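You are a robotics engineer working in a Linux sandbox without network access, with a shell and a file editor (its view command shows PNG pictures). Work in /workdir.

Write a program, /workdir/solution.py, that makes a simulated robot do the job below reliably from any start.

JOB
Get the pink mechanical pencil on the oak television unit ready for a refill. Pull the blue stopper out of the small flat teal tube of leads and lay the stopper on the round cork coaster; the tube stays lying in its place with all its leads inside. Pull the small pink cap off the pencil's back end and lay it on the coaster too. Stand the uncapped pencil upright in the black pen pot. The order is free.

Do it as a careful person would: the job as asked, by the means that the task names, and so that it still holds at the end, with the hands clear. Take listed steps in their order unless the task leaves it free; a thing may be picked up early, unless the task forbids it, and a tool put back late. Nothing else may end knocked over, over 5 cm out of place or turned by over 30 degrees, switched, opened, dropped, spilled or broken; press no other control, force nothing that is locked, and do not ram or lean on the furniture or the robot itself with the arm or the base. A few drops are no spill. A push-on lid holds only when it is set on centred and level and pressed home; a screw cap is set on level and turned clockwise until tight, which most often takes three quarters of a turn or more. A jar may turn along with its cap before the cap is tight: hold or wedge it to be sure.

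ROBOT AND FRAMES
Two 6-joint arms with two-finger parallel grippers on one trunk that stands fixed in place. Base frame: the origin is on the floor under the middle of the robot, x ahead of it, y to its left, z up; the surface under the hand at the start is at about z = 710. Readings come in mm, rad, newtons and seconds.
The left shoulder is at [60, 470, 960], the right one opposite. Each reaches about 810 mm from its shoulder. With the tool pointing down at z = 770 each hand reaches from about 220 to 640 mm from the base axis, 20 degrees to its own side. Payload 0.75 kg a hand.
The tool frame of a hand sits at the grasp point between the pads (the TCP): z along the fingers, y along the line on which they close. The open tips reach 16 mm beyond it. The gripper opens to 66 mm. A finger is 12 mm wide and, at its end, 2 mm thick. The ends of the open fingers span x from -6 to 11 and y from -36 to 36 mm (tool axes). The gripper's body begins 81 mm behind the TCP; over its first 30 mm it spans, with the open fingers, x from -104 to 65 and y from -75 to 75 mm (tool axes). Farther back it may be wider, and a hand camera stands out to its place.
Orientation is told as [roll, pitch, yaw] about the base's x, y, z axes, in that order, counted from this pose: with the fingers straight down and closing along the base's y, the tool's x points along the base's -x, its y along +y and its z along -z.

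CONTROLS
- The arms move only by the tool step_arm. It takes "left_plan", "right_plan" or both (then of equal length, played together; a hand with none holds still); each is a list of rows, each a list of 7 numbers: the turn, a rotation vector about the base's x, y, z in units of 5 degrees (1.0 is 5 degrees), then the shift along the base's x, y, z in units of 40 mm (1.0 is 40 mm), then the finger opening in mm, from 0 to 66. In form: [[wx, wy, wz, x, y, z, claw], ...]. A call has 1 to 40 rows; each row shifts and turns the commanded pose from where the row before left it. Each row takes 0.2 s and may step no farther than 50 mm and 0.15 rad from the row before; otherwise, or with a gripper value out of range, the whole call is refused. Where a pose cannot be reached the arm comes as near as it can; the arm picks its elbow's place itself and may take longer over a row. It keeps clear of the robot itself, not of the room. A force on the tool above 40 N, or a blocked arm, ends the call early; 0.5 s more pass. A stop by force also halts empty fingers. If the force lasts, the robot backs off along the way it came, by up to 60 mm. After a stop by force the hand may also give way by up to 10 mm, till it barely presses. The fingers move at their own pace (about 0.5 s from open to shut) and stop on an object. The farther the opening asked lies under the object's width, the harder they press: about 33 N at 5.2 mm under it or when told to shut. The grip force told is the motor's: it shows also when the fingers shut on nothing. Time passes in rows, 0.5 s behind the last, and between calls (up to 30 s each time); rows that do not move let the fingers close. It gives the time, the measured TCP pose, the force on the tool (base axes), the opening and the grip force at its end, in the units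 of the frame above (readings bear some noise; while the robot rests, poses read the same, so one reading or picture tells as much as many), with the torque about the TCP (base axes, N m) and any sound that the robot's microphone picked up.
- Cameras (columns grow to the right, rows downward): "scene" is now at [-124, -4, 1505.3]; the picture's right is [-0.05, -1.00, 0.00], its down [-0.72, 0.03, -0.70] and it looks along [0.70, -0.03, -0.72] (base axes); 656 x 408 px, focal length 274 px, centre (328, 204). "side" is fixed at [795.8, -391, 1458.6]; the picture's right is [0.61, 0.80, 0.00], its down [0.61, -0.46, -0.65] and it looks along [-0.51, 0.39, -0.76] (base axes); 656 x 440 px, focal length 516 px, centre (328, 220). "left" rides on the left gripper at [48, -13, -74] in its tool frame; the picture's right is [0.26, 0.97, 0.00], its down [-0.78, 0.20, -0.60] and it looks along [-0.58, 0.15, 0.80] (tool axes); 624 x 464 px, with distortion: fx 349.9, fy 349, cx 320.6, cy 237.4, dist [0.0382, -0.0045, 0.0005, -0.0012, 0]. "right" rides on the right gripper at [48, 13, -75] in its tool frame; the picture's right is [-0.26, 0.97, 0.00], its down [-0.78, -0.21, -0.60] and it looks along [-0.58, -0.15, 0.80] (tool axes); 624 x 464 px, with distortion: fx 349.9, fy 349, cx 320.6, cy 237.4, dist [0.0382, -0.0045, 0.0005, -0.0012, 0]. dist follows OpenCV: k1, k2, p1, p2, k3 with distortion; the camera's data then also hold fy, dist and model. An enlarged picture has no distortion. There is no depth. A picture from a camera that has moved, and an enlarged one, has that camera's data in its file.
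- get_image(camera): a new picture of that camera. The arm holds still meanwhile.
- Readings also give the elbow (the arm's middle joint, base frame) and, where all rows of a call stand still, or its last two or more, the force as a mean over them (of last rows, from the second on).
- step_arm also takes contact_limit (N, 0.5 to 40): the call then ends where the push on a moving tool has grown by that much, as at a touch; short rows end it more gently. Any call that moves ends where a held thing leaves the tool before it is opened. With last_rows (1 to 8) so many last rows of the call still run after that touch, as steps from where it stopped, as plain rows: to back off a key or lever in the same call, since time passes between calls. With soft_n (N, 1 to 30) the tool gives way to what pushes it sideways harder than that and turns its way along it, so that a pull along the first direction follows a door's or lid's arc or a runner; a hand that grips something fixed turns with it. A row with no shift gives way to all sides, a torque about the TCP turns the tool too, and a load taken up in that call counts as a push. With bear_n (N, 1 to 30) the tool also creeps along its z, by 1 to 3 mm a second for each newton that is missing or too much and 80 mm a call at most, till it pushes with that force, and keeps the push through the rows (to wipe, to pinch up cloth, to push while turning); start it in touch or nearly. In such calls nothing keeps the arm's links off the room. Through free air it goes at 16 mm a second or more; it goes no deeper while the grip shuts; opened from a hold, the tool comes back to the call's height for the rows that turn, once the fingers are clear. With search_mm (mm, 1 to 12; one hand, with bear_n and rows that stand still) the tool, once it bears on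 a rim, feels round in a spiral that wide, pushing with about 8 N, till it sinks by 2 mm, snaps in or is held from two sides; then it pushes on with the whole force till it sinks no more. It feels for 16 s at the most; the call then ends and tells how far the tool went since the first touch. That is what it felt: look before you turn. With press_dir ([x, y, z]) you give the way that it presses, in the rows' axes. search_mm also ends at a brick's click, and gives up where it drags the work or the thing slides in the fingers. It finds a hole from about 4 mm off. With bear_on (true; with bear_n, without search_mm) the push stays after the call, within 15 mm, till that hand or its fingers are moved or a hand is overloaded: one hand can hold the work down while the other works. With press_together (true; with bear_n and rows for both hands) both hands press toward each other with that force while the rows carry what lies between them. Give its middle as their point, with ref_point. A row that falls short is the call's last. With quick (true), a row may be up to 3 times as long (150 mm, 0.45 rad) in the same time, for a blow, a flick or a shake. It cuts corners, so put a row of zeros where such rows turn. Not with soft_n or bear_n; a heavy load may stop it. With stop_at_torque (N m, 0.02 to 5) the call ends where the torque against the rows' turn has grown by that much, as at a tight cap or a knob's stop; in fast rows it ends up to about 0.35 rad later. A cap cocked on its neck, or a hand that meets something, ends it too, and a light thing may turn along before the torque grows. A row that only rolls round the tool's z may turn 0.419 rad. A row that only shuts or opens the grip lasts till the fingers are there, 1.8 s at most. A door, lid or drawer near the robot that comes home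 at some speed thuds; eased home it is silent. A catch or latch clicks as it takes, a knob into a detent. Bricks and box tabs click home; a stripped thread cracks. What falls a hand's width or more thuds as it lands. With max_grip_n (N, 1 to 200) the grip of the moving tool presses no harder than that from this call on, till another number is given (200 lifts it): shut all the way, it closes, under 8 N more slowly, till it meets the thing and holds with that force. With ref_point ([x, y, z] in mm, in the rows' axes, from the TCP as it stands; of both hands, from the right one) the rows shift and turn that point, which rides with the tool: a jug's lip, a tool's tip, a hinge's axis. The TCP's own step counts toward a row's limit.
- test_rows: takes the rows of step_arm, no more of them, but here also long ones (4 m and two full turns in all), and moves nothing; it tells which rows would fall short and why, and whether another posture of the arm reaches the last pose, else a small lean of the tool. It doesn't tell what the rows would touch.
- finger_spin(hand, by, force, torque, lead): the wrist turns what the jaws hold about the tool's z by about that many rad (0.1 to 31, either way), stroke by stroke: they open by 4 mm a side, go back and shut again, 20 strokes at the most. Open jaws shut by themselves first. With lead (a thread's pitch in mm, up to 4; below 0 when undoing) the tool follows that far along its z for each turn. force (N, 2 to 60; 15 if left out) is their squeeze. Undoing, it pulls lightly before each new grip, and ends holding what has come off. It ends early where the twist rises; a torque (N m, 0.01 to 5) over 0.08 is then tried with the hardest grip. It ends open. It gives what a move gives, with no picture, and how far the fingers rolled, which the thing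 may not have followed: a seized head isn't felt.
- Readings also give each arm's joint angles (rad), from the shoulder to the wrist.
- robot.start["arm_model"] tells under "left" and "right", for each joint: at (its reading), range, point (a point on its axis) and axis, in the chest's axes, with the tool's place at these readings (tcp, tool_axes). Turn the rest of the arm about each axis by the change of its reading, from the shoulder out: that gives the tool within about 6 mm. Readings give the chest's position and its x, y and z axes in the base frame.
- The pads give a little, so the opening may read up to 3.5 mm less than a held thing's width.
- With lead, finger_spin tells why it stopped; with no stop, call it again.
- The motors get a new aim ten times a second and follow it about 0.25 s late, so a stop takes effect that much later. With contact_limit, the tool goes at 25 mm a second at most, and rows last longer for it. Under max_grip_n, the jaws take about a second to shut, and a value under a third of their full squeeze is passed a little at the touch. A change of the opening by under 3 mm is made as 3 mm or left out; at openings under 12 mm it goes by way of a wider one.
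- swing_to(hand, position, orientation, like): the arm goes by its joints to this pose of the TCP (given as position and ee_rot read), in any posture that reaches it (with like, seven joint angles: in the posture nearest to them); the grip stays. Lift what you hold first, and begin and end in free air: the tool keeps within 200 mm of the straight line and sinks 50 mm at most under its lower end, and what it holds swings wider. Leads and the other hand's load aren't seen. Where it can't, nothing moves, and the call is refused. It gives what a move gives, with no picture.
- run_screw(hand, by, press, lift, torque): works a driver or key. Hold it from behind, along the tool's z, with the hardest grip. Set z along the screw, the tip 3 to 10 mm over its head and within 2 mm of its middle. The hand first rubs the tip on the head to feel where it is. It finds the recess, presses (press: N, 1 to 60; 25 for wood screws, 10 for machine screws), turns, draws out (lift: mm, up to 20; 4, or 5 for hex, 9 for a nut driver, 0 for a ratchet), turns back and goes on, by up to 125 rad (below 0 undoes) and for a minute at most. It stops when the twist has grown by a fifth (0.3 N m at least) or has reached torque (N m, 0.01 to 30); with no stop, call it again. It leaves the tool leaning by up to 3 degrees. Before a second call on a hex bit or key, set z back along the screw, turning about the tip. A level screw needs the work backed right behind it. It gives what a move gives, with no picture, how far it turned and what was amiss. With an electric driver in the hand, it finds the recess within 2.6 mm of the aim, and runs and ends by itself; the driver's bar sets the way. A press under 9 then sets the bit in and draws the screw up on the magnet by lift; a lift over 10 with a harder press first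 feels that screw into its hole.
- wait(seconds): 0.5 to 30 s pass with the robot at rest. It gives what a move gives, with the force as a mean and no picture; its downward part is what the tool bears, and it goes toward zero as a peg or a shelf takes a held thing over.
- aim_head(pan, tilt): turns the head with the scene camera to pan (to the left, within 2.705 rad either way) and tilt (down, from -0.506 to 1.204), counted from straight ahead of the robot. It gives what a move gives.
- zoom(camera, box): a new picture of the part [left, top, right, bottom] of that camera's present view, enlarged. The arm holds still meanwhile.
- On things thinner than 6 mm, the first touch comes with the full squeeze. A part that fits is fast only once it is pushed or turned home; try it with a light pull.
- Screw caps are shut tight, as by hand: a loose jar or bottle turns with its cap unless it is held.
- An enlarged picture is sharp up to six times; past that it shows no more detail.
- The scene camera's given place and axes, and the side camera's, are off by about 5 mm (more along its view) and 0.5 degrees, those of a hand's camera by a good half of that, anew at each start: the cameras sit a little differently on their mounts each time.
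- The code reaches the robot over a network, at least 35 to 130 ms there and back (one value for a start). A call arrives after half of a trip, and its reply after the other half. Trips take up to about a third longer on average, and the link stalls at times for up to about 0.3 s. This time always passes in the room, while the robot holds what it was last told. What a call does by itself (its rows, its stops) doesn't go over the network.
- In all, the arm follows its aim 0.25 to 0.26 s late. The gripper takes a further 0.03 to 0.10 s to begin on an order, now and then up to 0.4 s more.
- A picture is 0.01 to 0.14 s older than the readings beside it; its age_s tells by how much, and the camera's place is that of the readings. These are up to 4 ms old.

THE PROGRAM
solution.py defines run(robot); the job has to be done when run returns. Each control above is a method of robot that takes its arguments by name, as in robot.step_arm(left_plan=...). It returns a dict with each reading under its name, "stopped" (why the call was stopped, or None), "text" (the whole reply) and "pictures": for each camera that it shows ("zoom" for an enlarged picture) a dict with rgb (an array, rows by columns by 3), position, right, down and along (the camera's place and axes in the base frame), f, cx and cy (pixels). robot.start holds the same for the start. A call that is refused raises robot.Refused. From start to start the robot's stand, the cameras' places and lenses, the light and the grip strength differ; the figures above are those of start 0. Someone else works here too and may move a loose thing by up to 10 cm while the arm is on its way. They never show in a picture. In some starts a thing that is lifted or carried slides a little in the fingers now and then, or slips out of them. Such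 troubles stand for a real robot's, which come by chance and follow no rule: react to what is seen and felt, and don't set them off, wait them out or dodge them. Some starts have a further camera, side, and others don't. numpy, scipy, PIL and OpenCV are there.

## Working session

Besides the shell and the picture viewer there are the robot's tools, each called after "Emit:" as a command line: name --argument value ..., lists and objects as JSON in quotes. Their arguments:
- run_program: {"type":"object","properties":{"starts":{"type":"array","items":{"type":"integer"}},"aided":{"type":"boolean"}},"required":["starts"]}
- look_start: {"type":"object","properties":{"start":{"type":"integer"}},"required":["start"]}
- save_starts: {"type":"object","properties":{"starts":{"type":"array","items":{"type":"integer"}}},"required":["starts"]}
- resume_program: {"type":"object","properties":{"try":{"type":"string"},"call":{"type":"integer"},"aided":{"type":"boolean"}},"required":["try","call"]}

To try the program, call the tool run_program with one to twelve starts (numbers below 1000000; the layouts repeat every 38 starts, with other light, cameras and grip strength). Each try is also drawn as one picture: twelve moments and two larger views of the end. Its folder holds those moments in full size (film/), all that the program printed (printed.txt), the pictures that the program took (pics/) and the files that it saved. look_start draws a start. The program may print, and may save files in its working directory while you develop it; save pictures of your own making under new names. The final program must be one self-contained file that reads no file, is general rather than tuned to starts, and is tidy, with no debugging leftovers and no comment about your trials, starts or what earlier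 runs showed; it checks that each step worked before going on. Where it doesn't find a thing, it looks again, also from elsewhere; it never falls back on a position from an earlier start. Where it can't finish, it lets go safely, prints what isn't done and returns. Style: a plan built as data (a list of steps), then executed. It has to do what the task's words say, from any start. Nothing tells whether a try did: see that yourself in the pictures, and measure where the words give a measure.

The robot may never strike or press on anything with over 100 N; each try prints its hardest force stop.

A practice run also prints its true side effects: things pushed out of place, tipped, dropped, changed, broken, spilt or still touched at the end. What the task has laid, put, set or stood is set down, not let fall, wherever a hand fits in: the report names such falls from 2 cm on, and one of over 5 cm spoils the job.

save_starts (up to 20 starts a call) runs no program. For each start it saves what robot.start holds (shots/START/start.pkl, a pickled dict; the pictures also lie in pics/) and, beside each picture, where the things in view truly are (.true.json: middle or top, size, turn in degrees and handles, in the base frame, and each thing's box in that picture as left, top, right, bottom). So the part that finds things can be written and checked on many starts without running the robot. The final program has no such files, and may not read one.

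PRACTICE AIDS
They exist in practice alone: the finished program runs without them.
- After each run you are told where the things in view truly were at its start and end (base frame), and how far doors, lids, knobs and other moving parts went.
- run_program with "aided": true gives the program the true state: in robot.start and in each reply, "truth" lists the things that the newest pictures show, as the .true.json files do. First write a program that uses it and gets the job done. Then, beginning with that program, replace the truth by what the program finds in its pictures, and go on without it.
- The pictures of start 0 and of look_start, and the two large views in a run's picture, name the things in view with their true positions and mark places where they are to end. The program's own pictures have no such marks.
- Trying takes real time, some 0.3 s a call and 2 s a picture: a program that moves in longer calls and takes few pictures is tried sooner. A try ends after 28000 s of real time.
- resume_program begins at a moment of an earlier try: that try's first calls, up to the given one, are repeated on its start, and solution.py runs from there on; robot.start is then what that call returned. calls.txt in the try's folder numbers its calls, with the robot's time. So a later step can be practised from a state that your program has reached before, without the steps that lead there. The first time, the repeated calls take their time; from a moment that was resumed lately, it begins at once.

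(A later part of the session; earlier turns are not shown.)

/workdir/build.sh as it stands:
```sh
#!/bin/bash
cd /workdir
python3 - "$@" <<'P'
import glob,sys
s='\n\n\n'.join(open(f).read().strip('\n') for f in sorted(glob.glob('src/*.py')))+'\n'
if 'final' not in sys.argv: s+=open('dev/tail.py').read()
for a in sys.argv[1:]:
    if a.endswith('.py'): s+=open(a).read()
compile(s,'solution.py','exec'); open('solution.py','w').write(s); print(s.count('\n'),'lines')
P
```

```bash
cd /workdir && cat src/e_room.py src/c_vision.py
```

```text
# ---------------------------------------------------------------- choosing poses

DOWN = np.diag([1.0, -1.0, -1.0, 1.0])
LEANS = np.array([-50, -43, -35, -25, -12, 0, 12, 21, 28, 34, 40]) * DEG
SKEWS = np.array([0, -12, 12, -24, 24]) * DEG
ALL_ROUND = np.arange(24) * 15 * DEG
MIDDLE = lying(400, 0)      # both hands reach this spot with ease

# The hand as balls (x, y, z, radius) in the fingertips' frame: fingers, rail, camera, bracket and wrist.
FINGERS = np.array([(0, side * y, z, radius) for side in (-1, 1)
                    for y, z, radius in ((14, -6, 6), (18, -22, 10), (22, -45, 16), (26, -75, 24))], float)
PALM = np.array([(x, y, -115, 26) for x in (-17, 17) for y in (-57, -19, 19, 57)]
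                + [(52, -15, -100, 16), (52, 15, -100, 16), (-86, 0, -115, 30), (-55, 0, -125, 26),
                   (0, 0, -165, 42), (0, 0, -216, 42)], float)
HAND = np.vstack([FINGERS, PALM])

# What stands in the way is told as upright posts (x, y, top, radius).
PLATFORM = np.array([[-9780, 0, 840, 10000]], float)
TABLE = np.array([[0, 0, TOP + 6, 10000]], float)


def posts_of(thing, pose):
    discs = np.array(thing.footprint, float)
    return np.column_stack([apply(pose, discs * (1, 1, 0) + (0, 0, thing.height)), discs[:, 2]])


def balls_of(thing, pose=np.eye(4)):
    discs = np.array(thing.footprint, float)
    return np.column_stack([apply(pose, discs * (1, 1, 0) + (0, 0, thing.height / 2)), discs[:, 2]])


def placed(balls, poses):
    return balls[:, :3] @ poses[:, :3, :3].transpose(0, 2, 1) + poses[:, None, :3, 3]


def squeeze(room):
    """The cost of having only this share of the room that is wanted."""
    return np.where(room > 0.15, 8 * np.clip(1 - room, 0, 1) ** 2, np.inf)


def crowding(balls, poses, posts):
    """For each pose of the balls, the cost of their nearness to the posts. Tall posts are given more room."""
    centres, room = placed(balls, poses), np.ones(len(poses))
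    for x, y, top, radius in posts:
        beside = np.maximum(np.hypot(centres[..., 0] - x, centres[..., 1] - y) - radius, 0)
        gap = np.hypot(beside, np.maximum(centres[..., 2] - top, 0)) - balls[:, 3]
        room = np.minimum(room, gap.min(axis=1) / min(top - TOP + 6, 28))
    return squeeze(room)


def strain(joints):
    """For each posture, the cost of its nearness to the joints' limits."""
    room = np.minimum(joints - LOWEST, HIGHEST - joints) / (0.2, 0.15, 0.32, 0.5, 0.35, 0.3)
    return np.where(room.min(axis=1) > 0, 3 * (np.clip(1 - room, 0, 1) ** 2).sum(axis=1), np.inf)


def grip_pose(along, facing, lean):
    """The fingertips against a lying thing, just over the surface. The hand's camera faces a way and is raised by lean."""
    return shift(along, 0, 0.5 + 5 * abs(np.sin(lean))) @ about_z(facing) @ about_y(-lean) @ DOWN


def grips_at(alongs, sides=2, skews=(0.0,)):
    return np.array([grip_pose(along, skew + 2 * np.pi * side / sides, lean)
                     for skew in skews for along in alongs for side in range(sides) for lean in LEANS])


def backed_off(tips, length):
    """Straight up from a grip, or back along the fingers where the camera would lose sight of the thing."""
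    return shift(z=length) @ tips if tips[2, 0] > 0 else tips @ shift(z=-length)


def mismatch(thing, grips, holds):
    """The cost of taking a thing with each grip and setting it down as if held in each of these ways.

    A grip that is askew turns the thing square to the fingers as they shut. A cap may be set down on its edge.
    """
    skew = np.arccos(np.clip(grips[:, :3, 1] @ holds[:, :3, 1].T, -1, 1))
    tilt = np.abs(np.arcsin(grips[:, None, 2, 0]) - np.arcsin(holds[:, 2, 0]))
    allowed = (grips[:, None, 0, 3] == holds[:, 0, 3]) & (skew < 25 * DEG) & (tilt < (1 if thing in CAP_OF else 45) * DEG)
    return np.where(allowed, 6 * skew + 2 * (tilt / (35 * DEG)) ** 2, np.inf)


def turning(joints, later):
    return 0.15 * ((later - joints) ** 2).sum(axis=-1)


def poor_sight(grips):
    """The cost of a low camera, which sees the top at a flat angle."""
    return np.interp(np.arcsin(grips[:, 2, 0]) / DEG, (-50, -35, -25, -12, 0, 20), (10, 5, 1.6, 0.4, 0.1, 0))


def spots_round(pose, reach, spacing, turns):
    """Lying poses on a grid round this one, at each of these turns from it."""
    steps = np.arange(-reach, reach + 1, spacing)
    return np.array([shift(x, y) @ pose @ about_z(turn) for x in steps for y in steps for turn in turns
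                     if np.hypot(x, y) <= reach])


def offsets(spots, pose):
    """How far each spot is shifted and how far it is turned from a pose."""
    turned = wrap(np.arctan2(spots[:, 1, 0], spots[:, 0, 0]) - heading_of(pose))
    return norm(spots[:, :2, 3] - pose[:2, 3], axis=1), np.abs(turned)
# ---------------------------------------------------------------- seeing

MAP_X, MAP_Y = (260, 880), (-400, 400)      # the mapped part of the top, at 1 mm a cell


def blur(image, sigma):
    return cv2.GaussianBlur(image, (0, 0), sigma)


def ramp(value, low, high):
    return np.clip((value - low) / (high - low), 0, 1)


def shrunk(mask, size):
    return cv2.erode(mask.astype(np.uint8), np.ones((size, size), np.uint8)) > 0


def cells(xs, ys, z=TOP):
    return np.stack(np.broadcast_arrays(np.asarray(xs, float)[:, None], np.asarray(ys, float)[None], z), -1)


MAP_CELLS = cells(np.arange(*MAP_X), np.arange(*MAP_Y))


def woody(rgb):
    r, g, b = np.moveaxis(rgb.astype(np.float32), -1, 0)
    return (r > 1.08 * g) & (g > 1.3 * b) & (r > 45)


def red_gain(rgb):
    """The factor on red that brings oak, with or without glare on it, to a tint of zero."""
    r, g, b = rgb[woody(rgb)].astype(np.float32).T
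    return float(np.median((1.76 * g - 0.76 * b) / r))


def colour_layers(rgb, gain):
    """For each colour, +1 where a pixel shows it, -1 where it doesn't, and 0 where the black robot hides it."""
    r, g, b = np.moveaxis(blur(rgb.astype(np.float32), 0.7), -1, 0)
    oak = woody(rgb)
    r, level = r * gain, np.median(g[oak]) if oak.any() else 90.0
    r, g, b = r / level, g / level, b / level
    tint = (r - 1.76 * g + 0.76 * b) / (g + 0.12)
    pale = b / (g + 0.05)
    blue = ramp((b - np.maximum(r, g)) / (g + 0.3), 0.1, 0.3)
    warm = ramp(r - b, -0.05, 0.05) * ramp(r, 0.45, 0.6)
    red = ramp(tint, 0.6, 0.9) * warm
    pink = ramp(tint, 0.11, 0.2) * warm * ramp(pale, 0.6, 0.72) * (1 - red)
    teal = ramp(-tint, 0.1, 0.2) * ramp(g, 0.3, 0.42) * (1 - blue)
    plain = np.clip(1 - blue - red - pink - teal, 0, 1)
    white = plain * ramp(pale, 0.68, 0.8) * ramp(g, 0.85, 1.1)
    seen = np.maximum(ramp(r, 0.55, 0.75), 1 - plain)
    speckle = blur(np.abs(g - blur(g, 2.5)), 5) / blur(g, 5)
    cork = (ramp(blur(pale, 2), 0.44, 0.52) * ramp(blur(tint, 2), -0.02, 0.04) * ramp(speckle, 0.02, 0.035)
            * ramp(-blur(pale, 2), -0.85, -0.78) * seen)
    layers = {"blue": 2 * blue - seen, "red": 2 * red - seen, "pink": 2 * pink + red - seen,
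              "teal": 2 * teal + 0.7 * white - seen, "white": 2 * white + 0.3 * teal - seen, "cork": 2 * cork - seen,
              "black": 1 - 2 * seen, "plain": plain * seen, "oak": plain * seen * (1 - white) * (1 - cork),
              "light": np.log(r + 0.1)}
    return {name: layer.astype(np.float32) for name, layer in layers.items()}


def camera_pose(picture):
    pose = shift(*picture["position"])
    pose[:3, :3] = Rotation.from_matrix(np.column_stack([picture[k] for k in ("right", "down", "along")])).as_matrix()
    return pose


class View:
    """A picture, its colours and the pose of its camera."""

    def __init__(self, picture, gain):
        self.picture, self.pose, self.layers = picture, camera_pose(picture), colour_layers(picture["rgb"], gain)

    def project(self, points):
        """Columns and rows of points; those beside or behind the camera land far outside the picture."""
        p = self.picture
        x, y, z = np.moveaxis(apply(inverse(self.pose), points), -1, 0)
        x, y = (np.clip(v / np.maximum(z, 1.0), -2, 2) for v in (x, y))
        if p.get("dist") is not None:
            k1, k2, p1, p2, _ = p["dist"]
            rr = x * x + y * y
            stretch = 1 + k1 * rr + k2 * rr * rr
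            x, y = (x * stretch + 2 * p1 * x * y + p2 * (rr + 2 * x * x),
                    y * stretch + 2 * p2 * x * y + p1 * (rr + 2 * y * y))
        return ((p["cx"] - 0.5 + p["f"] * x).astype(np.float32),
                (p["cy"] - 0.5 + p.get("fy", p["f"]) * y).astype(np.float32))

    def sample(self, points, *names):
        """The layers at a grid of points, and last a mask of the points that the picture shows."""
        u, v = self.project(points)
        rows, columns = self.picture["rgb"].shape[:2]
        shown = (u > 1) & (u < columns - 2) & (v > 1) & (v < rows - 2)
        return [cv2.remap(self.layers[name], u, v, cv2.INTER_LINEAR) * shown for name in names] + [shown]

    def match(self, parts, poses):
        """For each pose, the colour evidence within the parts' outlines, as a share of their area.

        The evidence is summed along each outline by Green's theorem, from running sums of the picture's rows.
        """
        total, area = np.zeros(len(poses)), 1e-6
        usual = poses[len(poses) // 2]
        for colour, corners in parts:
            key = "sum of " + colour
            if key not in self.layers:
                layer = self.layers[colour].copy()
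                layer[[0, -1]] = 0
                self.layers[key] = np.cumsum(layer, axis=1) - layer / 2
            flat = np.column_stack(self.project(apply(usual, corners)))
            ring = corners[cv2.convexHull(flat, returnPoints=False)[:, 0]]
            area += cv2.contourArea(cv2.convexHull(flat))
            outline = np.vstack([np.linspace(a, b, int(norm(b - a) / 1.2) + 1, endpoint=False)
                                 for a, b in zip(ring, np.roll(ring, -1, axis=0))])
            u, v = self.project(outline @ poses[:, :3, :3].transpose(0, 2, 1) + poses[:, None, :3, 3])
            edge, middle = (cv2.remap(self.layers[key], columns, v, cv2.INTER_LINEAR, borderMode=cv2.BORDER_REPLICATE)
                            for columns in (u, np.zeros_like(u) + u.mean(axis=1, keepdims=True)))
            total += ((edge - middle) * (np.roll(v, -1, axis=1) - np.roll(v, 1, axis=1))).sum(axis=1) / 2
        return total / area

    def share_shown(self, parts, pose):
        """How much of the parts' outlines lies within the picture."""
        rows, columns = self.picture["rgb"].shape[:2]
        frame = np.float32([(0, 0), (columns, 0), (columns, rows), (0, rows)])
        outlines = [cv2.convexHull(np.column_stack(self.project(apply(pose, corners)))) for _, corners in parts]
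        inside = sum(cv2.intersectConvexConvex(outline, frame)[0] for outline in outlines)
        return inside / (sum(map(cv2.contourArea, outlines)) + 1e-6)

    def fit(self, parts, place, spans):
        """The pose place(a, b, c) that matches best, with a, b and c searched within their spans; and its match."""
        grid = np.array(list(product(np.linspace(-1, 1, 7), repeat=3)))
        best, spans = np.zeros(3), np.array(spans, float)
        for _ in range(5):
            tried = best + grid * spans
            matches = self.match(parts, np.array([place(*values) for values in tried]))
            pick = np.argmax(matches - 1e-4 * norm(grid, axis=1))
            best, spans = tried[pick], spans * 0.42
        return place(*best), matches[pick]

    def locate(self, parts, guess, span=8.0, turn=12 * DEG):
        """Fits a lying thing near a guess."""
        return self.fit(parts, lambda x, y, a: guess @ shift(x, y) @ about_z(a), (span, span, turn))

    def take_out(self, corners, *colours):
        """Rubs these colours out within the outline of some corners; gives how many square mm showed them."""
        outline = cv2.convexHull(np.column_stack(self.project(corners))).astype(np.int32)
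        inside = cv2.fillConvexPoly(np.zeros(self.picture["rgb"].shape[:2], np.uint8), outline, 1) > 0
        pixels = sum((self.layers[colour][inside] > 0.3).sum() for colour in colours)
        for colour in colours:
            self.layers[colour][inside] = -1
            self.layers.pop("sum of " + colour, None)
        return pixels * (norm(corners.mean(axis=0) - self.pose[:3, 3]) / self.picture["f"]) ** 2

    def blobs(self, colour, z):
        """The largest patches of a colour that have the plain top round them, as poses that point along them."""
        layer, plain, shown = self.sample(MAP_CELLS + (0, 0, z - TOP), colour, "plain")
        mask = (layer > 0.3).astype(np.uint8)
        count, labels = cv2.connectedComponents(cv2.morphologyEx(mask, cv2.MORPH_CLOSE, np.ones((5, 5), np.uint8)))
        sizes = np.bincount(labels[mask > 0], minlength=count)
        found = []
        for label in np.argsort(-sizes)[:min((sizes >= 20).sum(), 15)]:
            around = shown & shrunk(labels != label, 7) & ~shrunk(labels != label, 25)
            if plain[around].sum() > 0.55 * around.sum():
                points = MAP_CELLS[labels == label][:, :2]
                long_way = np.linalg.eigh(np.cov(points.T))[1][:, 1]
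                found.append(lying(*points.mean(axis=0), np.arctan2(long_way[1], long_way[0])))
        return found[:5]

    def search(self, parts, turn=20 * DEG):
        """Fits of a lying thing, anywhere in the picture, as (pose, match)."""
        colour, corners = parts[0]
        x, _, z = corners.mean(axis=0)
        return [self.locate(parts, blob @ about_z(way) @ shift(-x), turn=turn)
                for blob in self.blobs(colour, TOP + z) for way in (0, np.pi)]


def grain(light, mask, sigma):
    """The brightness pattern of about this size, from the masked cells alone."""
    weight = mask.astype(np.float32)
    fine, coarse = (blur(light * weight, s) / (blur(weight, s) + 1e-4) for s in (sigma, 4 * sigma))
    return fine - coarse


class TableMap:
    """The top seen from above, put together from the head camera's views."""

    def __init__(self, views):
        self.views = views
        self.light, self.oak, self.cork, self.black, self.shown = self.merged(TOP, "light", "oak", "cork", "black")

    def merged(self, z, *names):
        samples = [view.sample(MAP_CELLS + (0, 0, z - TOP), *names) for view in self.views]
        weights = [cv2.distanceTransform(sample[-1].astype(np.uint8), cv2.DIST_L2, 3) for sample in samples]
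        total = sum(weights)
        return [sum(sample[i] * weight for sample, weight in zip(samples, weights)) / np.maximum(total, 1e-3)
                for i in range(len(names))] + [total > 0]

    @staticmethod
    def ringed(layer, inner, outer):
        """At each cell, the layer's mean over a ring around it."""
        radius = np.hypot(*np.mgrid[-outer:outer + 1, -outer:outer + 1])
        ring = ((radius >= inner) & (radius <= outer)).astype(np.float32)
        return cv2.filter2D(layer, -1, ring / ring.sum(), borderType=cv2.BORDER_CONSTANT)

    @staticmethod
    def peak(score):
        cell = np.unravel_index(np.argmax(score), score.shape)
        return lying(*MAP_CELLS[cell][:2]), score[cell]

    def find_coaster(self):
        cork, _ = self.merged(TOP + 5, "cork")
        return self.peak((self.ringed(cork, 0, 49) - self.ringed(cork, 53, 62)) / 2)

    def find_pot(self):
        """A black floor under a black rim that stands out from what lies on both sides of it."""
        light, _ = self.merged(TOP + POT.height - 2, "light")
        rim = np.minimum(self.ringed(light, 30, 34), self.ringed(light, 43, 46)) - self.ringed(light, 37, 40)
        return self.peak(np.clip(self.ringed(self.black, 0, 38), 0, 1) * rim)

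    def align(self, view, tip, sigmas):
        """Moves a hand's view until its grain matches the map's.

        Gives the fingertip pose that goes with it, the match, and the covariance of that pose.
        """
        mount = inverse(tip) @ view.pose
        eye = view.pose[:3, 3]
        near = norm(MAP_CELLS[::4, ::4] - eye, axis=2) < min(3.0 * (eye[2] - TOP), 420)
        rows, columns = np.nonzero(view.sample(MAP_CELLS[::4, ::4])[0] & near)
        if len(rows) < 150:
            return tip, 0.0, None
        window = np.s_[4 * rows.min():4 * rows.max(), 4 * columns.min():4 * columns.max()]
        near = norm(MAP_CELLS[window] - eye, axis=2) < min(3.0 * (eye[2] - TOP), 420)
        for sigma in sigmas:
            step = 2 if sigma > 2 else 1
            points, mapped, usable, bare = (a[window][::step, ::step] for a in (
                MAP_CELLS, self.light, self.shown & (self.black < 0), self.oak > 0.6))
            for _ in range(5):
                light, oak, black, shown = view.sample(points, "light", "oak", "black")
                mask = shown & usable & near[::step, ::step] & (black < 0)
                mask = shrunk(mask if sigma > 3 else mask & bare & (oak > 0.6), 5)
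                inner = shrunk(mask, 3)
                if inner.sum() * step ** 2 < 1500:
                    return tip, 0.0, None
                here, there = grain(light, mask, sigma / step), grain(mapped, mask, sigma / step)
                here *= there[inner].std() / here[inner].std()
                gx, gy = (slope[inner] for slope in np.gradient((here + there) / 2, step))
                ray = points[inner] - view.pose[:3, 3]
                slope = np.column_stack([gx, gy, -(gx * ray[:, 0] + gy * ray[:, 1]) / ray[:, 2]])
                jacobian = np.hstack([slope, np.cross(points[inner] - tip[:3, 3], slope)])
                error = (here - there)[inner]
                weight = 1 / (1 + (error / (2 * error.std())) ** 2)
                normal = jacobian.T @ (jacobian * weight[:, None])
                damping = np.diag([1, 1, 1, 1e4, 1e4, 1e4]) * np.trace(normal[:3, :3]) * (1e-3 if sigma > 3 else 1e-5)
                tip = nudged(tip, np.linalg.solve(normal + damping, jacobian.T @ (error * weight)))
                view.pose = tip @ mount
        return tip, np.corrcoef(here[inner], there[inner])[0, 1], 150 * error.var() * inverse(normal + damping)


def fingertip_mount(views, mount, opening):
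    """The camera's pose against the fingertips, corrected by where the fingers' corners show in these views."""
    xs, ys = np.arange(-12, 20, 0.1), np.arange(-9, 9, 0.1)
    corners, aims = [], []
    for side in (-1, 1):
        points = cells(xs, side * (opening / 2 + ys), 0.0)
        lights = []
        for view in views:
            view.pose = mount
            lights.append(np.exp(view.sample(points, "light")[0]))
        light = np.max(lights, axis=0)
        finger = light < (np.percentile(light, 5) + np.median(light[:, :20])) / 2
        _, labels, stats, _ = cv2.connectedComponentsWithStats(finger.astype(np.uint8))
        finger = labels == 1 + np.argmax(stats[1:, cv2.CC_STAT_AREA])
        top = np.nonzero(finger.sum(axis=1) > 8)[0].max()
        inner = np.median(np.argmax(finger[max(top - 70, 0):max(top - 20, 1)], axis=1))
        corners.append((xs[top], side * (opening / 2 + ys[int(inner)]), 0.0))
        aims.append((4.8, side * opening / 2, 0.0))
    corners, aims, eye = np.array(corners), np.array(aims), mount[:3, 3]
    scale = opening / norm(corners[1] - corners[0])
    return shift(*(aims.mean(axis=0) - scale * (corners.mean(axis=0) - eye) - eye)) @ mount
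```

```bash
cd /workdir && cat dev/e.sh dev/tail.py dev/x_first.py dev/pulls.py; echo ------; diff <(./build.sh >/dev/null; cat solution.py) /dev/null | wc -l; ls runs | tail -40; ls runs/069*/; cat runs/069*/printed.txt
```

```text
#!/bin/bash
cd /workdir; cat dev/x_head.py dev/x_exp.py > solution.py; echo "def EXP(x, robot, z):" >> solution.py; sed 's/^/    /' >> solution.py


# ======== development tracer
import pickle, traceback, time
np.set_printoptions(linewidth=220, suppress=True, precision=1)
_T = dict(f=None, robot=None, n=0, truth={}, views=[], job=None)
def note(*a):
    if _T['f'] is None: _T['f'] = open('trace.txt', 'w')
    print('#%d' % _T['n'], *a, file=_T['f'], flush=True)
def _xyh(p): return '(%.1f,%.1f,%.1f,%.1f°)' % (*p[:3, 3], heading_of(p) / DEG)
def _tw(t): return '%s %s°' % (t[:3], t[3:] / DEG)
class _R:
    def __init__(s, r): s.r = r; s.start = r.start; s.Refused = r.Refused
    def __getattr__(s, k):
        f = getattr(s.r, k)
        def g(**kw):
            _T['n'] += 1
            r = f(**kw)
            for t in r.get('truth') or []: _T['truth'][t['name']] = (_T['n'], t)
            _T['last'] = r
            if r.get('stopped'): note('STOPPED', r['stopped'])
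            for l in r['text'].split('\n'):
                if k == 'step_arm' and not l.startswith(('clock', 'left_', 'right_', 'chest', 'head pan', 'stops so far', 'left joints', 'right joints', 'truth')): note('TEXT', l[:250])
            return r
        return g
def _wrap(cls, name, before=None, after=None):
    f = getattr(cls, name)
    def g(self, *a, **k):
        c = before(self, *a, **k) if before else None
        r = f(self, *a, **k)
        if after: after(self, r, c, *a, **k)
        return r
    setattr(cls, name, g)
def _follow(self, r, c, path, free=True):
    rd = self.readings
    note('  ', self.side[0], 'n%d' % len(path), 'F' if free else 'c', _xyh(self.tips), 'miss', _tw(twist_between(self.tips_at(path[-1]), self.tips)), 'sag', (self.sag * 1e3).round().astype(int), 'w%.0f' % (self.play[1] * 1e3), 'F', np.round(rd[self.side + '_contact_force']).astype(int), 'o', self.opening,
         *(('other', _xyh(o.tips), np.round(rd[o.side + '_contact_force']).astype(int), o.opening) for o in _T['job'].arms if o is not self and o.claw == SHUT), 't%.0f' % rd['clock'])
_wrap(Arm, 'follow', after=_follow)
_wrap(Arm, 'set_claw', after=lambda s, r, c, *a: note('claw', s.side[0], np.round(a, 1), '->', s.opening, s.readings[s.side + '_grasp_force'], _xyh(s.tips)))
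_wrap(Arm, 'learn', before=lambda s, seen, cov: note('learn', s.side[0], _tw(twist_between(s.tips, seen)), 'sd', np.sqrt(np.diag(cov))[:3]))
_wrap(TableMap, 'align', after=lambda s, r, c, *a: note('align cc %.2f' % r[1]))
def _keep(kind, view, **k):
    _T['views'].append(dict(kind=kind, n=_T['n'], picture=view.picture, pose=view.pose.copy(), truth=dict(_T['truth']), **k))
def _loc(view, r, c, parts, guess, *a, **k):
    if _T.get('refit'): note('locate %.2f' % r[1], _xyh(r[0]), 'moved', _xyh(inverse(guess) @ r[0])); _keep('hand', view, guess=guess, found=r, parts=parts)
_wrap(View, 'locate', after=_loc)
_wrap(Job, 'refit', before=lambda *a: _T.update(refit=1), after=lambda *a: _T.update(refit=0))
_wrap(Arm, 'send', after=lambda s, r, c, aims, claws=None: _T['views'].append(dict(kind='send', n=_T['n'], side=s.side, aims=np.array(aims), q=s.joints, q0=c, claws=claws)), before=lambda s, *a: s.joints)
_wrap(Job, 'take', before=lambda s, arm, thing, g, h: note('TAKE', arm.side, thing.name, _xyh(s.poses[thing]), 'x%.0f f%.0f l%.0f' % (g[0, 3], heading_of(g) / DEG, np.arcsin(g[2, 0]) / DEG), np.round(arm.joints_to(s.poses[thing] @ g)[0] * 100)))
_wrap(Job, 'set_down', before=lambda s, arm, spot: note('SET', arm.side, arm.load.thing.name, _xyh(spot), np.round(arm.joints_to(spot @ arm.load.held)[0] * 100)))
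_wrap(Job, 'pull_apart', before=lambda s, b: (note('PULL', b.name, '%.2f %.2f' % tuple(a.along_reach(s.poses[b]) for a in s.arms)), _T.update(pull=1)), after=lambda *a: _T.update(pull=0))
_wrap(Arm, 'send', after=lambda s, *a: _T.get('pull') and s.claw == SHUT and note('   pull', *('%s %s o%.1f' % (_xyh(a.tips), np.round(s.readings[a.side + '_contact_force']).astype(int), a.opening) for a in _T['job'].arms), 'd%.1f' % distance(s.tips, s.other.tips)))
_wrap(Job, 'look_from', before=lambda s, arm, *a: note('LOOK', arm.side, a))
_wrap(Job, 'calibrate', after=lambda s, r, c, arm: note('CAL', arm.side, arm.errors[:6] * 1e3, arm.errors[6:9], arm.mount[:3, 3]))
def _survey(s, r, c):
    note('SURVEY', *('%s%s' % (t.name, _xyh(p)) for t, p in s.poses.items()), [b.name for b in s.capped if s.capped[b]])
    if _T['truth']: note('TRUTH', *('%s(%.0f,%.0f,%.0f y%.0f t%.0f)' % (k.replace('mechanical ', '').replace('fine pencil ', ''), *t['centre'], t.get('yaw', 0), t.get('tilt', 0)) for k, (n, t) in _T['truth'].items() if n > _T['n'] - 4 and 'button' not in k))
    for v in s.map.views: _keep('scene', v, poses={t.name: p for t, p in s.poses.items()})
_wrap(Job, 'survey', after=_survey, before=lambda s: _T.update(refit=0))
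_wrap(Job, '__init__', after=lambda s, r, c, robot: _T.update(job=s))
_run, _print = run, print
def run(robot):
    t = time.time()
    try: _run(_R(robot))
    except Exception: print(traceback.format_exc()[-1500:])
    finally:
        for a in _T['job'].arms: note('END', a.side, a.errors[:6] * 1e3, a.errors[6:9])
        note('real %.0f s, cpu %.0f' % (time.time() - t, time.process_time()))
        pickle.dump(_T['views'], open('views.pkl', 'wb'))
_ti = Trouble.__init__
def _tinit(s, *a): _ti(s, *a); _T.update(pull=0); note('TROUBLE', *a)
Trouble.__init__ = _tinit

def execute(plan, job):
    pulls = Job.pull_apart
    def once(self, body):
        try: pulls(self, body); print('popped')
        except Trouble as t: print(str(t)[:90])
        raise SystemExit
    Job.pull_apart = once
    try:
        for i in range(4):
            try: job.uncap(TUBE)
            except Trouble as t: print(t)
            job.clear_hands(); job.survey()
    except SystemExit: pass
import glob,re,sys,numpy as np
num=lambda s:[float(x) for x in re.findall(r'-?\d+\.?\d*',s)]
for f in sorted(glob.glob('runs/%s/trace.txt'%sys.argv[1])):
    L=open(f).read().split('\n'); out=[]
    for i,l in enumerate(L):
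        if ' PULL '+(sys.argv[2] if len(sys.argv)>2 else 'lead') in l:
            loc=num([x for x in L[:i] if ' locate ' in x][-1])[2:6]; c=[x for x in L[:i] if 'claw r' in x][-1]; t=num(c[c.rindex('('):]); o=num(c[c.index('->'):])[0]
            cl=[x for x in L[:i] if 'claw l' in x][-1]; tl=num(cl[cl.rindex('('):])
            a=np.radians(loc[3]); al=(t[0]-loc[0])*np.cos(a)+(t[1]-loc[1])*np.sin(a)
            lean=[x for x in L[:i] if 'TAKE right' in x][-1].split(' [')[0].split()[-1]
            e=[x for x in L[i:] if 'heard: pop' in x or 'TROUBLE' in x][0]; n=4*(int(e.split()[0][1:])-int(l.split()[0][1:]))
            out.append('%s x%.1f z%.1f(l %.1f) o%.1f %s%d'%(lean,al,t[2]-710,tl[2]-710,o,'pop' if 'pop' in e else 'slip' if 'left the' in e else 'NO',n))
    print(f[5:-10],' | '.join(out))
------
1272
035_start50
036_start50
037_start50
038_start42
039_start42
039_start52
039_start55
039_start57
039_start58
039_start60
040_start52
041_start52
042_start52
043_start52
044_start52
045_start52
046_start52
047_start52
048_start52
049_start52
050_start52
051_start52
052_start52
053_start52
054_start52
055_start52
056_start52
057_start52
058_start57
059_start58
060_start55
061_start52
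062_start57
063_start58
064_start58
065_start58
066_start55
067_start58
068_start55
069_start58
calls.txt
film
film.png
printed.txt
solution.py
start [443.6 139.1 721.6] [1 0 1] | [377.6  94.  723.4] [ 0 -3  0] d80.0 11.1 10.8  
[40.4 44. ]
[ 4.9 -3.1  8.7] -0.048000000000000015
in [438.9 140.4 731.7] [ 4 -2 -7] | [378.4  95.3 725.1] [ 0 -1  1] d75.7 11.1 24.0  
shut [439.4 139.6 732.6] [ 5 -4 -7] | [377.   96.1 725.3] [-2 -1  0] d76.4 11.1 11.1  
w52 [443.9 144.5 735.2] [  2 -27  -7] | [383.3  97.9 729.4] [ 6  5 -3] d76.7 11.1 11.1  
lead [445.1 145.4 735.7] [  1 -24  -7] | [384.3  98.8 730.5] [12 16  0] d76.8 11.1 11.1  
e0 [445.5 145.9 735.9] [  0 -24  -6] | [384.7  99.1 730.5] [16 29 -2] d76.9 11.1 11.1  
e1 [445.4 145.9 736. ] [ -1 -24  -8] | [384.7  98.7 730. ] [10 14  0] d77.1 11.1 11.1  
e2 [445.3 145.9 736. ] [ -2 -23  -8] | [384.7  98.7 730. ] [14 19  1] d77.0 11.1 11.1  
e3 [445.2 145.8 736.1] [ -2 -24  -8] | [384.9  98.3 729.7] [20 33 -1] d77.0 11.1 11.1  
e4 [445.2 145.8 736.2] [ -3 -23  -7] | [382.1  95.9 726. ] [18 29  0] d81.1 11.1 11.3  
e5 [445.2 145.9 736.6] [ -3 -22  -8] | [381.4  94.5 724.1] [16 30  1] d82.9 11.1 11.3  
e6 [445.6 146.7 736.2] [  6 -14  -4] | [380.9  93.8 723.4] [6 8 9] d84.5 11.1 11.1  POP
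```

```bash
cd /workdir && sed -n '/^def EXP/,$p' runs/069_start58/solution.py; echo; cat dev/x_exp.py; for r in 062_start57 064_start58 065_start58 066_start55 067_start58 068_start55; do echo == $r; sed -n '/^def EXP/,$p' runs/$r/solution.py; cat runs/$r/printed.txt | cut -c1-130 | tail -22; done
```

```text
def EXP(x, robot, z):
    deep(x, robot, 8, 6, False)
    x.go('w52', l=[x.swing(6.5) for i in range(8)])
    x.go('lead', r=[joints(x, 'right', .022, 0)])
    for i in range(12):
        if x.go('e%d' % i, r=[joints(x, 'right', .001, .006)]) or x.d['right_opening'] < 9: break

def ramp_up(x, first=16, step=2, last=78, each=None, **k):
    x.go('w%d' % first, l=[x.swing(8) for i in range(first // 8)], **k)
    show, X.show = X.show, lambda s, w: 'pop' in s.d.get('text', '') or bool(s.d.get('stopped'))
    while x.w < last:
        prev = x.d
        if x.go('', l=[x.swing(step)]) or (each and each(x)): break
    X.show = show; now, x.d = x.d, prev; x.show('before'); print(yaws(x.d), x.d['left_grasp_force'], x.d['right_grasp_force']); x.d = now; x.show('w%d' % x.w)
def run(robot):
    x = X(robot); z = toolz(x.d, 'right'); x.show('start'); print(yaws(x.d))
    EXP(x, robot, z)
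import cv2
IMS = []
def pic(robot):
    IMS.append(robot.zoom(camera='right', box=[258, 115, 412, 225])['pictures']['zoom']['rgb'])
    im = np.hstack(IMS); cv2.imwrite('z.png', cv2.resize((255 * (im[..., ::-1] / 255.) ** 0.6).astype(np.uint8), None, fx=.6, fy=.6))
def regrip(x, robot, forward, **k):
    def row(v, c, n=1): x.d = robot.step_arm(right_plan=[[0, 0, 0, *[float(a) / 40 for a in v], c]] * n)
    row((0, 0, 0), 18, 3); p0 = np.array(x.d['right_position']); u = np.array([.77, .64, 0])
    for i in range(10):
        if (np.array(x.d['right_position']) - p0) @ u * np.sign(forward) > abs(forward) - .4: break
        row(u * np.sign(forward) * .6, 18, 2)
    for i in range(3): row((0, 0, -1.5), 18, 2)
    row((0, 0, 3), 18, 2)
    x.d = robot.step_arm(right_plan=[[0, 0, 0, 0, 0, 0, 0]] * 6, **k)
    print('moved', np.array(x.d['right_position']) - p0, x.d['right_grasp_force']); x.show('shut')
def joints(x, side, shoulder=0.0, elbow=0.0):
    p = np.array(x.d[side + '_position']); s = np.array([60, 470 if side == 'left' else -470, 960.]); e = np.array(x.d[side + '_elbow'])
    u = (e - s)[:2] / np.linalg.norm((e - s)[:2]); ax = np.array([-u[1], u[0], 0])
    return (*(np.cross(ax * shoulder, p - s) + np.cross(ax * elbow, p - e)), *(ax * (shoulder + elbow)))
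def slide(x, robot, forward, down=0, **k):
    def row(v, c, n=1): x.d = robot.step_arm(right_plan=[[0, 0, 0, *[float(a) / 40 for a in v], c]] * n)
    row((0, 0, 0), 20, 3); p0 = np.array(x.d['right_position']); u = np.array(x.d['left_position']) - p0; u[2] = 0; u /= np.linalg.norm(u)
    goal = p0 + forward * u - (0, 0, down)
    for i in range(25):
        e = goal - x.d['right_position']
        if np.linalg.norm(e) < .7: break
        row(e * min(.35, 2 / np.linalg.norm(e)), 20, 2)
    x.d = robot.step_arm(right_plan=[[0, 0, 0, 0, 0, 0, 0]] * 6, **k)
    m = np.array(x.d['right_position']) - p0
    print(i, 'moved %.1f %.1f %.1f' % (m @ u, np.cross(u, m)[2], m[2]), x.d['right_grasp_force']); x.show('shut')
def to_slip(x, first=16, step=2):
    x.go('w%d' % first, l=[x.swing(first / 2) for i in range(2)])
    dist = lambda: np.linalg.norm(np.array(x.d['right_position']) - x.d['left_position']); d0 = dist()
    show, X.show = X.show, lambda s, w: 'pop' in s.d.get('text', '') or bool(s.d.get('stopped'))
    while x.w < 60:
        prev = x.d
        if x.go('', l=[x.swing(step)]) or dist() > d0 + 3: break
    X.show = show; now, x.d = x.d, prev; x.show('before'); x.d = now; x.show('w%d' % x.w)
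def seat(x, robot, press=45, ease=20, **k):
    def row(v, c, n=1): x.d = robot.step_arm(right_plan=[[*[float(a) / np.radians(5) for a in v[3:]], *[float(a) / 40 for a in v[:3]], c]] + [[0, 0, 0, 0, 0, 0, c]] * n)
    row((0,) * 6, 20, 2); p0 = np.array(x.d['right_position']); u = np.array(x.d['left_position']) - p0; u[2] = 0; u /= np.linalg.norm(u)
    for p in (press * .6, press * .2, press * .2, -ease):
        row(joints(x, 'right', p / 1000), 20, 1); m = np.array(x.d['right_position']) - p0
        print('moved %.1f %.1f %.1f' % (m @ u, np.cross(u, m)[2], m[2]), end=' | ')
    x.d = robot.step_arm(right_plan=[[0, 0, 0, 0, 0, 0, 0]] * 6, **k)
    print(x.d['right_grasp_force']); x.show('shut')
def seat(x, robot, side='right', press=45, ease=20, **k):
    def row(v, c, n=1): x.d = robot.step_arm(**{side + '_plan': [[*[float(a) / np.radians(5) for a in v[3:]], *[float(a) / 40 for a in v[:3]], c]] + [[0, 0, 0, 0, 0, 0, c]] * n})
    row((0,) * 6, 20, 2); p0 = np.array(x.d[side + '_position'])
    for p in (press * .6, press * .4, -ease):
        v = joints(x, side, p / 1000); row(v, 20, 1); print(np.array(x.d[side + '_position']) - p0, end=' ')
        if side == 'left': x.cmd += v[:3]
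    x.d = robot.step_arm(**{side + '_plan': [[0, 0, 0, 0, 0, 0, 0]] * 6}, **k)
    print(x.d[side + '_grasp_force']); x.show('shut')
def lrow(x, robot, v, c, n=1):
    x.cmd += v[:3]; v = (*v, 0, 0, 0)[:6]
    x.d = robot.step_arm(left_plan=[[*[float(a) / np.radians(5) for a in v[3:]], *[float(a) / 40 for a in v[:3]], c]] + [[0, 0, 0, 0, 0, 0, c]] * n)
def deep(x, robot, h=9, back=7.5, both=True):
    x.d = robot.step_arm(right_plan=[[0, 0, 0, 0, 0, 0, 24]] * 3)
    p0 = np.array(x.d['left_position']); c0 = x.cmd.copy(); s = 0
    for i in range(20):
        if x.d['left_position'][2] > p0[2] + h: break
        a = -.008 if i < 3 else -.004; s += a; lrow(x, robot, joints(x, 'left', a), 0)
    v = np.array(x.d['left_position']) - p0; print(v, s)
    lat = np.array([.707, -.707, 0]); c = -(v @ lat) * lat * 2.2; lrow(x, robot, c, 0)
    x.go('in', l=[x.swing(-back), (0, 0, 0)]); x.w = 0
    x.d = robot.step_arm(right_plan=[[0, 0, 0, 0, 0, 0, 0]] * 6); x.show('shut')
    if not both: return
    lrow(x, robot, (0, 0, 0), 44, 3); g = np.array(x.d['left_position']); n = 0
    while x.d['left_position'][2] > p0[2] - 1 and n < 25:
        n += 1; lrow(x, robot, joints(x, 'left', .006), 44); e = (g - x.d['left_position']) @ lat
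        if abs(e) > 1: lrow(x, robot, joints(x, 'left', 0, -.003 * np.sign(e)), 44)
    lrow(x, robot, joints(x, 'left', -.015), 44)
    x.show('down'); lrow(x, robot, (0, 0, 0), 20, 1); lrow(x, robot, (0, 0, 0), 0, 5); x.show('shut')
== 062_start57
def EXP(x, robot, z):
    dist = lambda: np.linalg.norm(np.array(x.d['right_position']) - x.d['left_position'])
    def back():
        lrow(x, robot, (0, 0, 0), 24, 2)
        while x.w > -22: lrow(x, robot, x.swing(-min(20, x.w + 22)), 24, 1)
        lrow(x, robot, x.swing(2), 24, 1)
    for n in (13, 17, 21, 25):
        if x.w > 0: lrow(x, robot, x.swing(-(x.w + 20) * .7), 0, 1)
        back(); x.d = robot.step_arm(left_plan=[[0] * 7] * 7, max_grip_n=n); g, o, w0 = x.d['left_grasp_force'], x.d['left_opening'], x.w
        lrow(x, robot, x.swing(8), 0, 0); d0 = dist(); log = []
        while x.w - w0 < 60 and not x.d['stopped']:
            g1 = x.d['left_grasp_force']; lrow(x, robot, x.swing(2), 0, 0); log.append(dist() - d0)
            if log[-1] > 3: break
        print(n, g, g1, o, 'slip at', x.w - w0, np.array(log[-5:]), x.d['left_opening'], x.d['right_opening'], x.d['stopped'])
        if x.d['stopped']: break
start [464.1 131.7 727.9] [ 1 -1 -1] | [409.5  66.  725. ] [-3 -5  2] d85.5 11.0 10.8  
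[38.9 37. ]
13 14.6 14.4 11.3 slip at 60 [1.3 1.4 1.5 1.7 6.8] 11.5 10.8 None
17 14.7 14.3 11.3 slip at 60.0 [1.5 1.8 1.8 1.8 1.7] 11.3 10.8 None
21 19.3 19.9 11.0 slip at 50.0 [1.  1.  1.2 2.1 3.8] 11.0 10.8 None
25 21.4 21.7 10.8 slip at 60.0 [1.6 1.6 1.7 1.8 1.7] 10.8 10.8 None
== 064_start58
def EXP(x, robot, z):
    deep(x, robot, 7, 6)
    pic(robot)
    if x.d['left_opening'] > 5:
        x.go('w48', l=[x.swing(6) for i in range(8)])
        u = np.array(x.d['right_position']) - x.d['left_position']; u[2] = 0; u /= np.linalg.norm(u)
        x.go('tug', r=[tuple(15 * u + (0, 0, 2))] * 2)
        pic(robot)
start [443.6 139.1 721.6] [1 0 1] | [377.6  94.  723.4] [ 0 -3  0] d80.0 11.1 10.8  
[40.4 44. ]
[ 4.9 -3.1  8.7] -0.048000000000000015
in [438.9 140.4 731.7] [ 4 -2 -7] | [378.4  95.3 725.1] [ 0 -1  1] d75.7 11.1 24.0  
shut [439.4 139.6 732.6] [ 5 -4 -7] | [377.   96.1 725.3] [-2 -1  0] d76.4 11.1 11.1  
down [437.8 138.8 721.3] [1 0 8] | [378.4  96.1 725.6] [0 0 2] d73.3 43.5 11.1  
shut [438.5 139.2 721.3] [ 6 -2  9] | [377.9  96.4 725.6] [-3 -4  1] d74.3 10.8 11.1  
w48 [442.2 143.2 720.9] [ -2 -24   3] | [383.3  97.6 728.8] [ 6  8 -4] d74.9 10.8 11.3  
tug [445.  145.7 721.5] [ 2 -2  0] | [379.9  97.6 737.5] [ -9 -22   9] d82.5 10.8 11.1 stopped in row 2 (right hand): the force on
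== 065_start58
def EXP(x, robot, z):
    x.go('w48', l=[x.swing(6) for i in range(8)])
    u = np.array(x.d['right_position']) - x.d['left_position']; u[2] = 0; u /= np.linalg.norm(u)
    x.go('tug', r=[tuple(15 * u + (0, 0, 2))] * 2)
start [443.6 139.1 721.6] [1 0 1] | [377.6  94.  723.4] [ 0 -3  0] d80.0 11.1 10.8  
[40.4 44. ]
w48 [450.3 145.  725.4] [-18 -12   5] | [386.1  96.4 729.6] [ 8  7 -4] d80.6 11.1 10.8  
tug [451.6 145.8 725.3] [-3  2  0] | [384.   95.4 736.3] [ -9 -20   7] d85.0 11.1 0.3 stopped in row 2 (right hand): the force on 
== 066_start55
def EXP(x, robot, z):
    x.go('w48', l=[x.swing(6) for i in range(8)])
    u = np.array(x.d['right_position']) - x.d['left_position']; u[2] = 0; u /= np.linalg.norm(u)
    x.go('tug', r=[tuple(15 * u + (0, 0, 2))] * 2)
start [456.3 152.5 724.8] [0 0 1] | [391.1  98.6 723.7] [ 0 -1 -1] d84.6 11.2 10.9  
[43.8 50.9]
w48 [460.7 157.6 727.2] [-14 -16   2] | [397.1  99.7 727.5] [ 9 11 -6] d86.0 11.2 10.9  
tug [462.5 158.5 727.3] [-5  2  0] | [395.6  99.9 736.9] [ -9 -21   6] d89.5 11.2 0.3 stopped in row 2 (right hand): the force on 
== 067_start58
def EXP(x, robot, z):
    deep(x, robot, 5, 4.5, False)
    pic(robot)
    x.go('w48', l=[x.swing(6) for i in range(8)])
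    u = np.array(x.d['right_position']) - x.d['left_position']; u[2] = 0; u /= np.linalg.norm(u)
    x.go('tug', r=[tuple(15 * u + (0, 0, -1))] * 2)
    pic(robot)
start [443.6 139.1 721.6] [1 0 1] | [377.6  94.  723.4] [ 0 -3  0] d80.0 11.1 10.8  
[40.4 44. ]
[ 3.8 -2.   5.8] -0.04000000000000001
in [440.8 139.1 728.6] [10 -6 -8] | [378.4  95.2 725. ] [ 0 -3  0] d76.4 11.1 24.0  
shut [440.6 139.  729. ] [ 9 -5 -8] | [377.6  95.3 725. ] [-1 -1  1] d76.8 11.1 11.1  
w48 [444.8 144.7 732.5] [-10 -17  -6] | [383.3  97.8 729.6] [ 7  8 -3] d77.4 11.1 11.1  
tug [446.1 146.  732.9] [-2  3  1] | [379.6  96.4 732.8] [-11 -25   7] d83.0 11.1 11.1 stopped in row 2 (right hand): the force on
== 068_start55
def EXP(x, robot, z):
    deep(x, robot, 5, 4.5, False)
    pic(robot)
    x.go('w48', l=[x.swing(6) for i in range(8)])
    u = np.array(x.d['right_position']) - x.d['left_position']; u[2] = 0; u /= np.linalg.norm(u)
    x.go('tug', r=[tuple(15 * u + (0, 0, -1))] * 2)
    pic(robot)
start [456.3 152.5 724.8] [0 0 1] | [391.1  98.6 723.7] [ 0 -1 -1] d84.6 11.2 10.9  
[43.8 50.9]
[ 2.7 -1.8  5.1] -0.04000000000000001
in [452.  151.9 731.2] [12 -5 -8] | [391.1  98.7 724.2] [ 1  0 -1] d81.2 11.2 23.9  
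shut [452.4 151.6 731.8] [10 -5 -8] | [390.4  99.3 724.3] [1 2 0] d81.5 11.2 11.2  
w48 [457.  155.6 735.3] [ -7 -20  -6] | [395.5 100.6 727.9] [ 7  8 -4] d82.8 11.2 11.2  
tug [460.  159.3 735.5] [ 6  1 -1] | [392.9  98.7 733.2] [-14 -25   6] d90.4 10.9 11.2 stopped in row 2 (right hand): the force on
```

```bash
cd /workdir && python3 dev/pulls.py '0[23]*' | tail -60
```

```text
029_start42 l34 x37.5 z6.1(l 5.9) o10.9 NO60 | l34 x38.3 z6.1(l 5.6) o10.9 NO60 | l34 x38.5 z5.8(l 5.4) o10.9 NO100
029_start50 l34 x38.2 z5.4(l 3.9) o10.9 pop48
029_start51 l34 x39.2 z3.1(l 1.7) o11.2 pop36
029_start52 l34 x40.3 z3.1(l 3.4) o11.1 slip56 | l34 x40.7 z3.0(l 2.0) o11.1 slip52 | l34 x38.9 z2.8(l 1.7) o11.1 slip52
029_start53 l34 x38.7 z5.5(l 2.5) o10.9 pop40
029_start54 l34 x38.3 z3.6(l 3.5) o10.8 pop40
029_start55 l34 x39.5 z3.4(l 2.3) o10.9 NO60 | l34 x40.9 z3.3(l 3.3) o10.9 NO60 | l34 x39.1 z3.2(l 1.9) o10.9 NO60
029_start56 l34 x40.6 z3.0(l 2.4) o10.8 pop40
029_start57 l34 x39.9 z2.9(l 3.7) o10.8 NO60 | l34 x38.8 z4.1(l 2.3) o10.8 NO60
029_start58 l34 x39.9 z3.8(l 3.4) o10.8 NO60 | l34 x38.9 z4.0(l 3.4) o10.8 NO60 | l34 x39.7 z3.8(l 3.2) o10.8 NO60
029_start59 l34 x40.4 z2.4(l 2.8) o11.1 pop32
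029_start60 l34 x38.2 z5.1(l 4.4) o10.8 NO60 | l34 x37.9 z5.2(l 4.5) o10.8 slip96 | l34 x38.3 z5.6(l 4.2) o10.8 slip64
039_start42 l34 x38.0 z6.1(l 5.6) o10.9 pop64
039_start52 l34 x39.3 z4.0(l 3.5) o11.1 slip52
039_start55 l34 x38.3 z3.0(l 2.3) o10.9 NO72
039_start57 l34 x39.1 z3.4(l 2.2) o10.8 NO64
039_start58 l34 x38.3 z4.2(l 3.2) o10.8 NO60
039_start60 l28 x37.2 z4.1(l 5.1) o11.2 pop76
```

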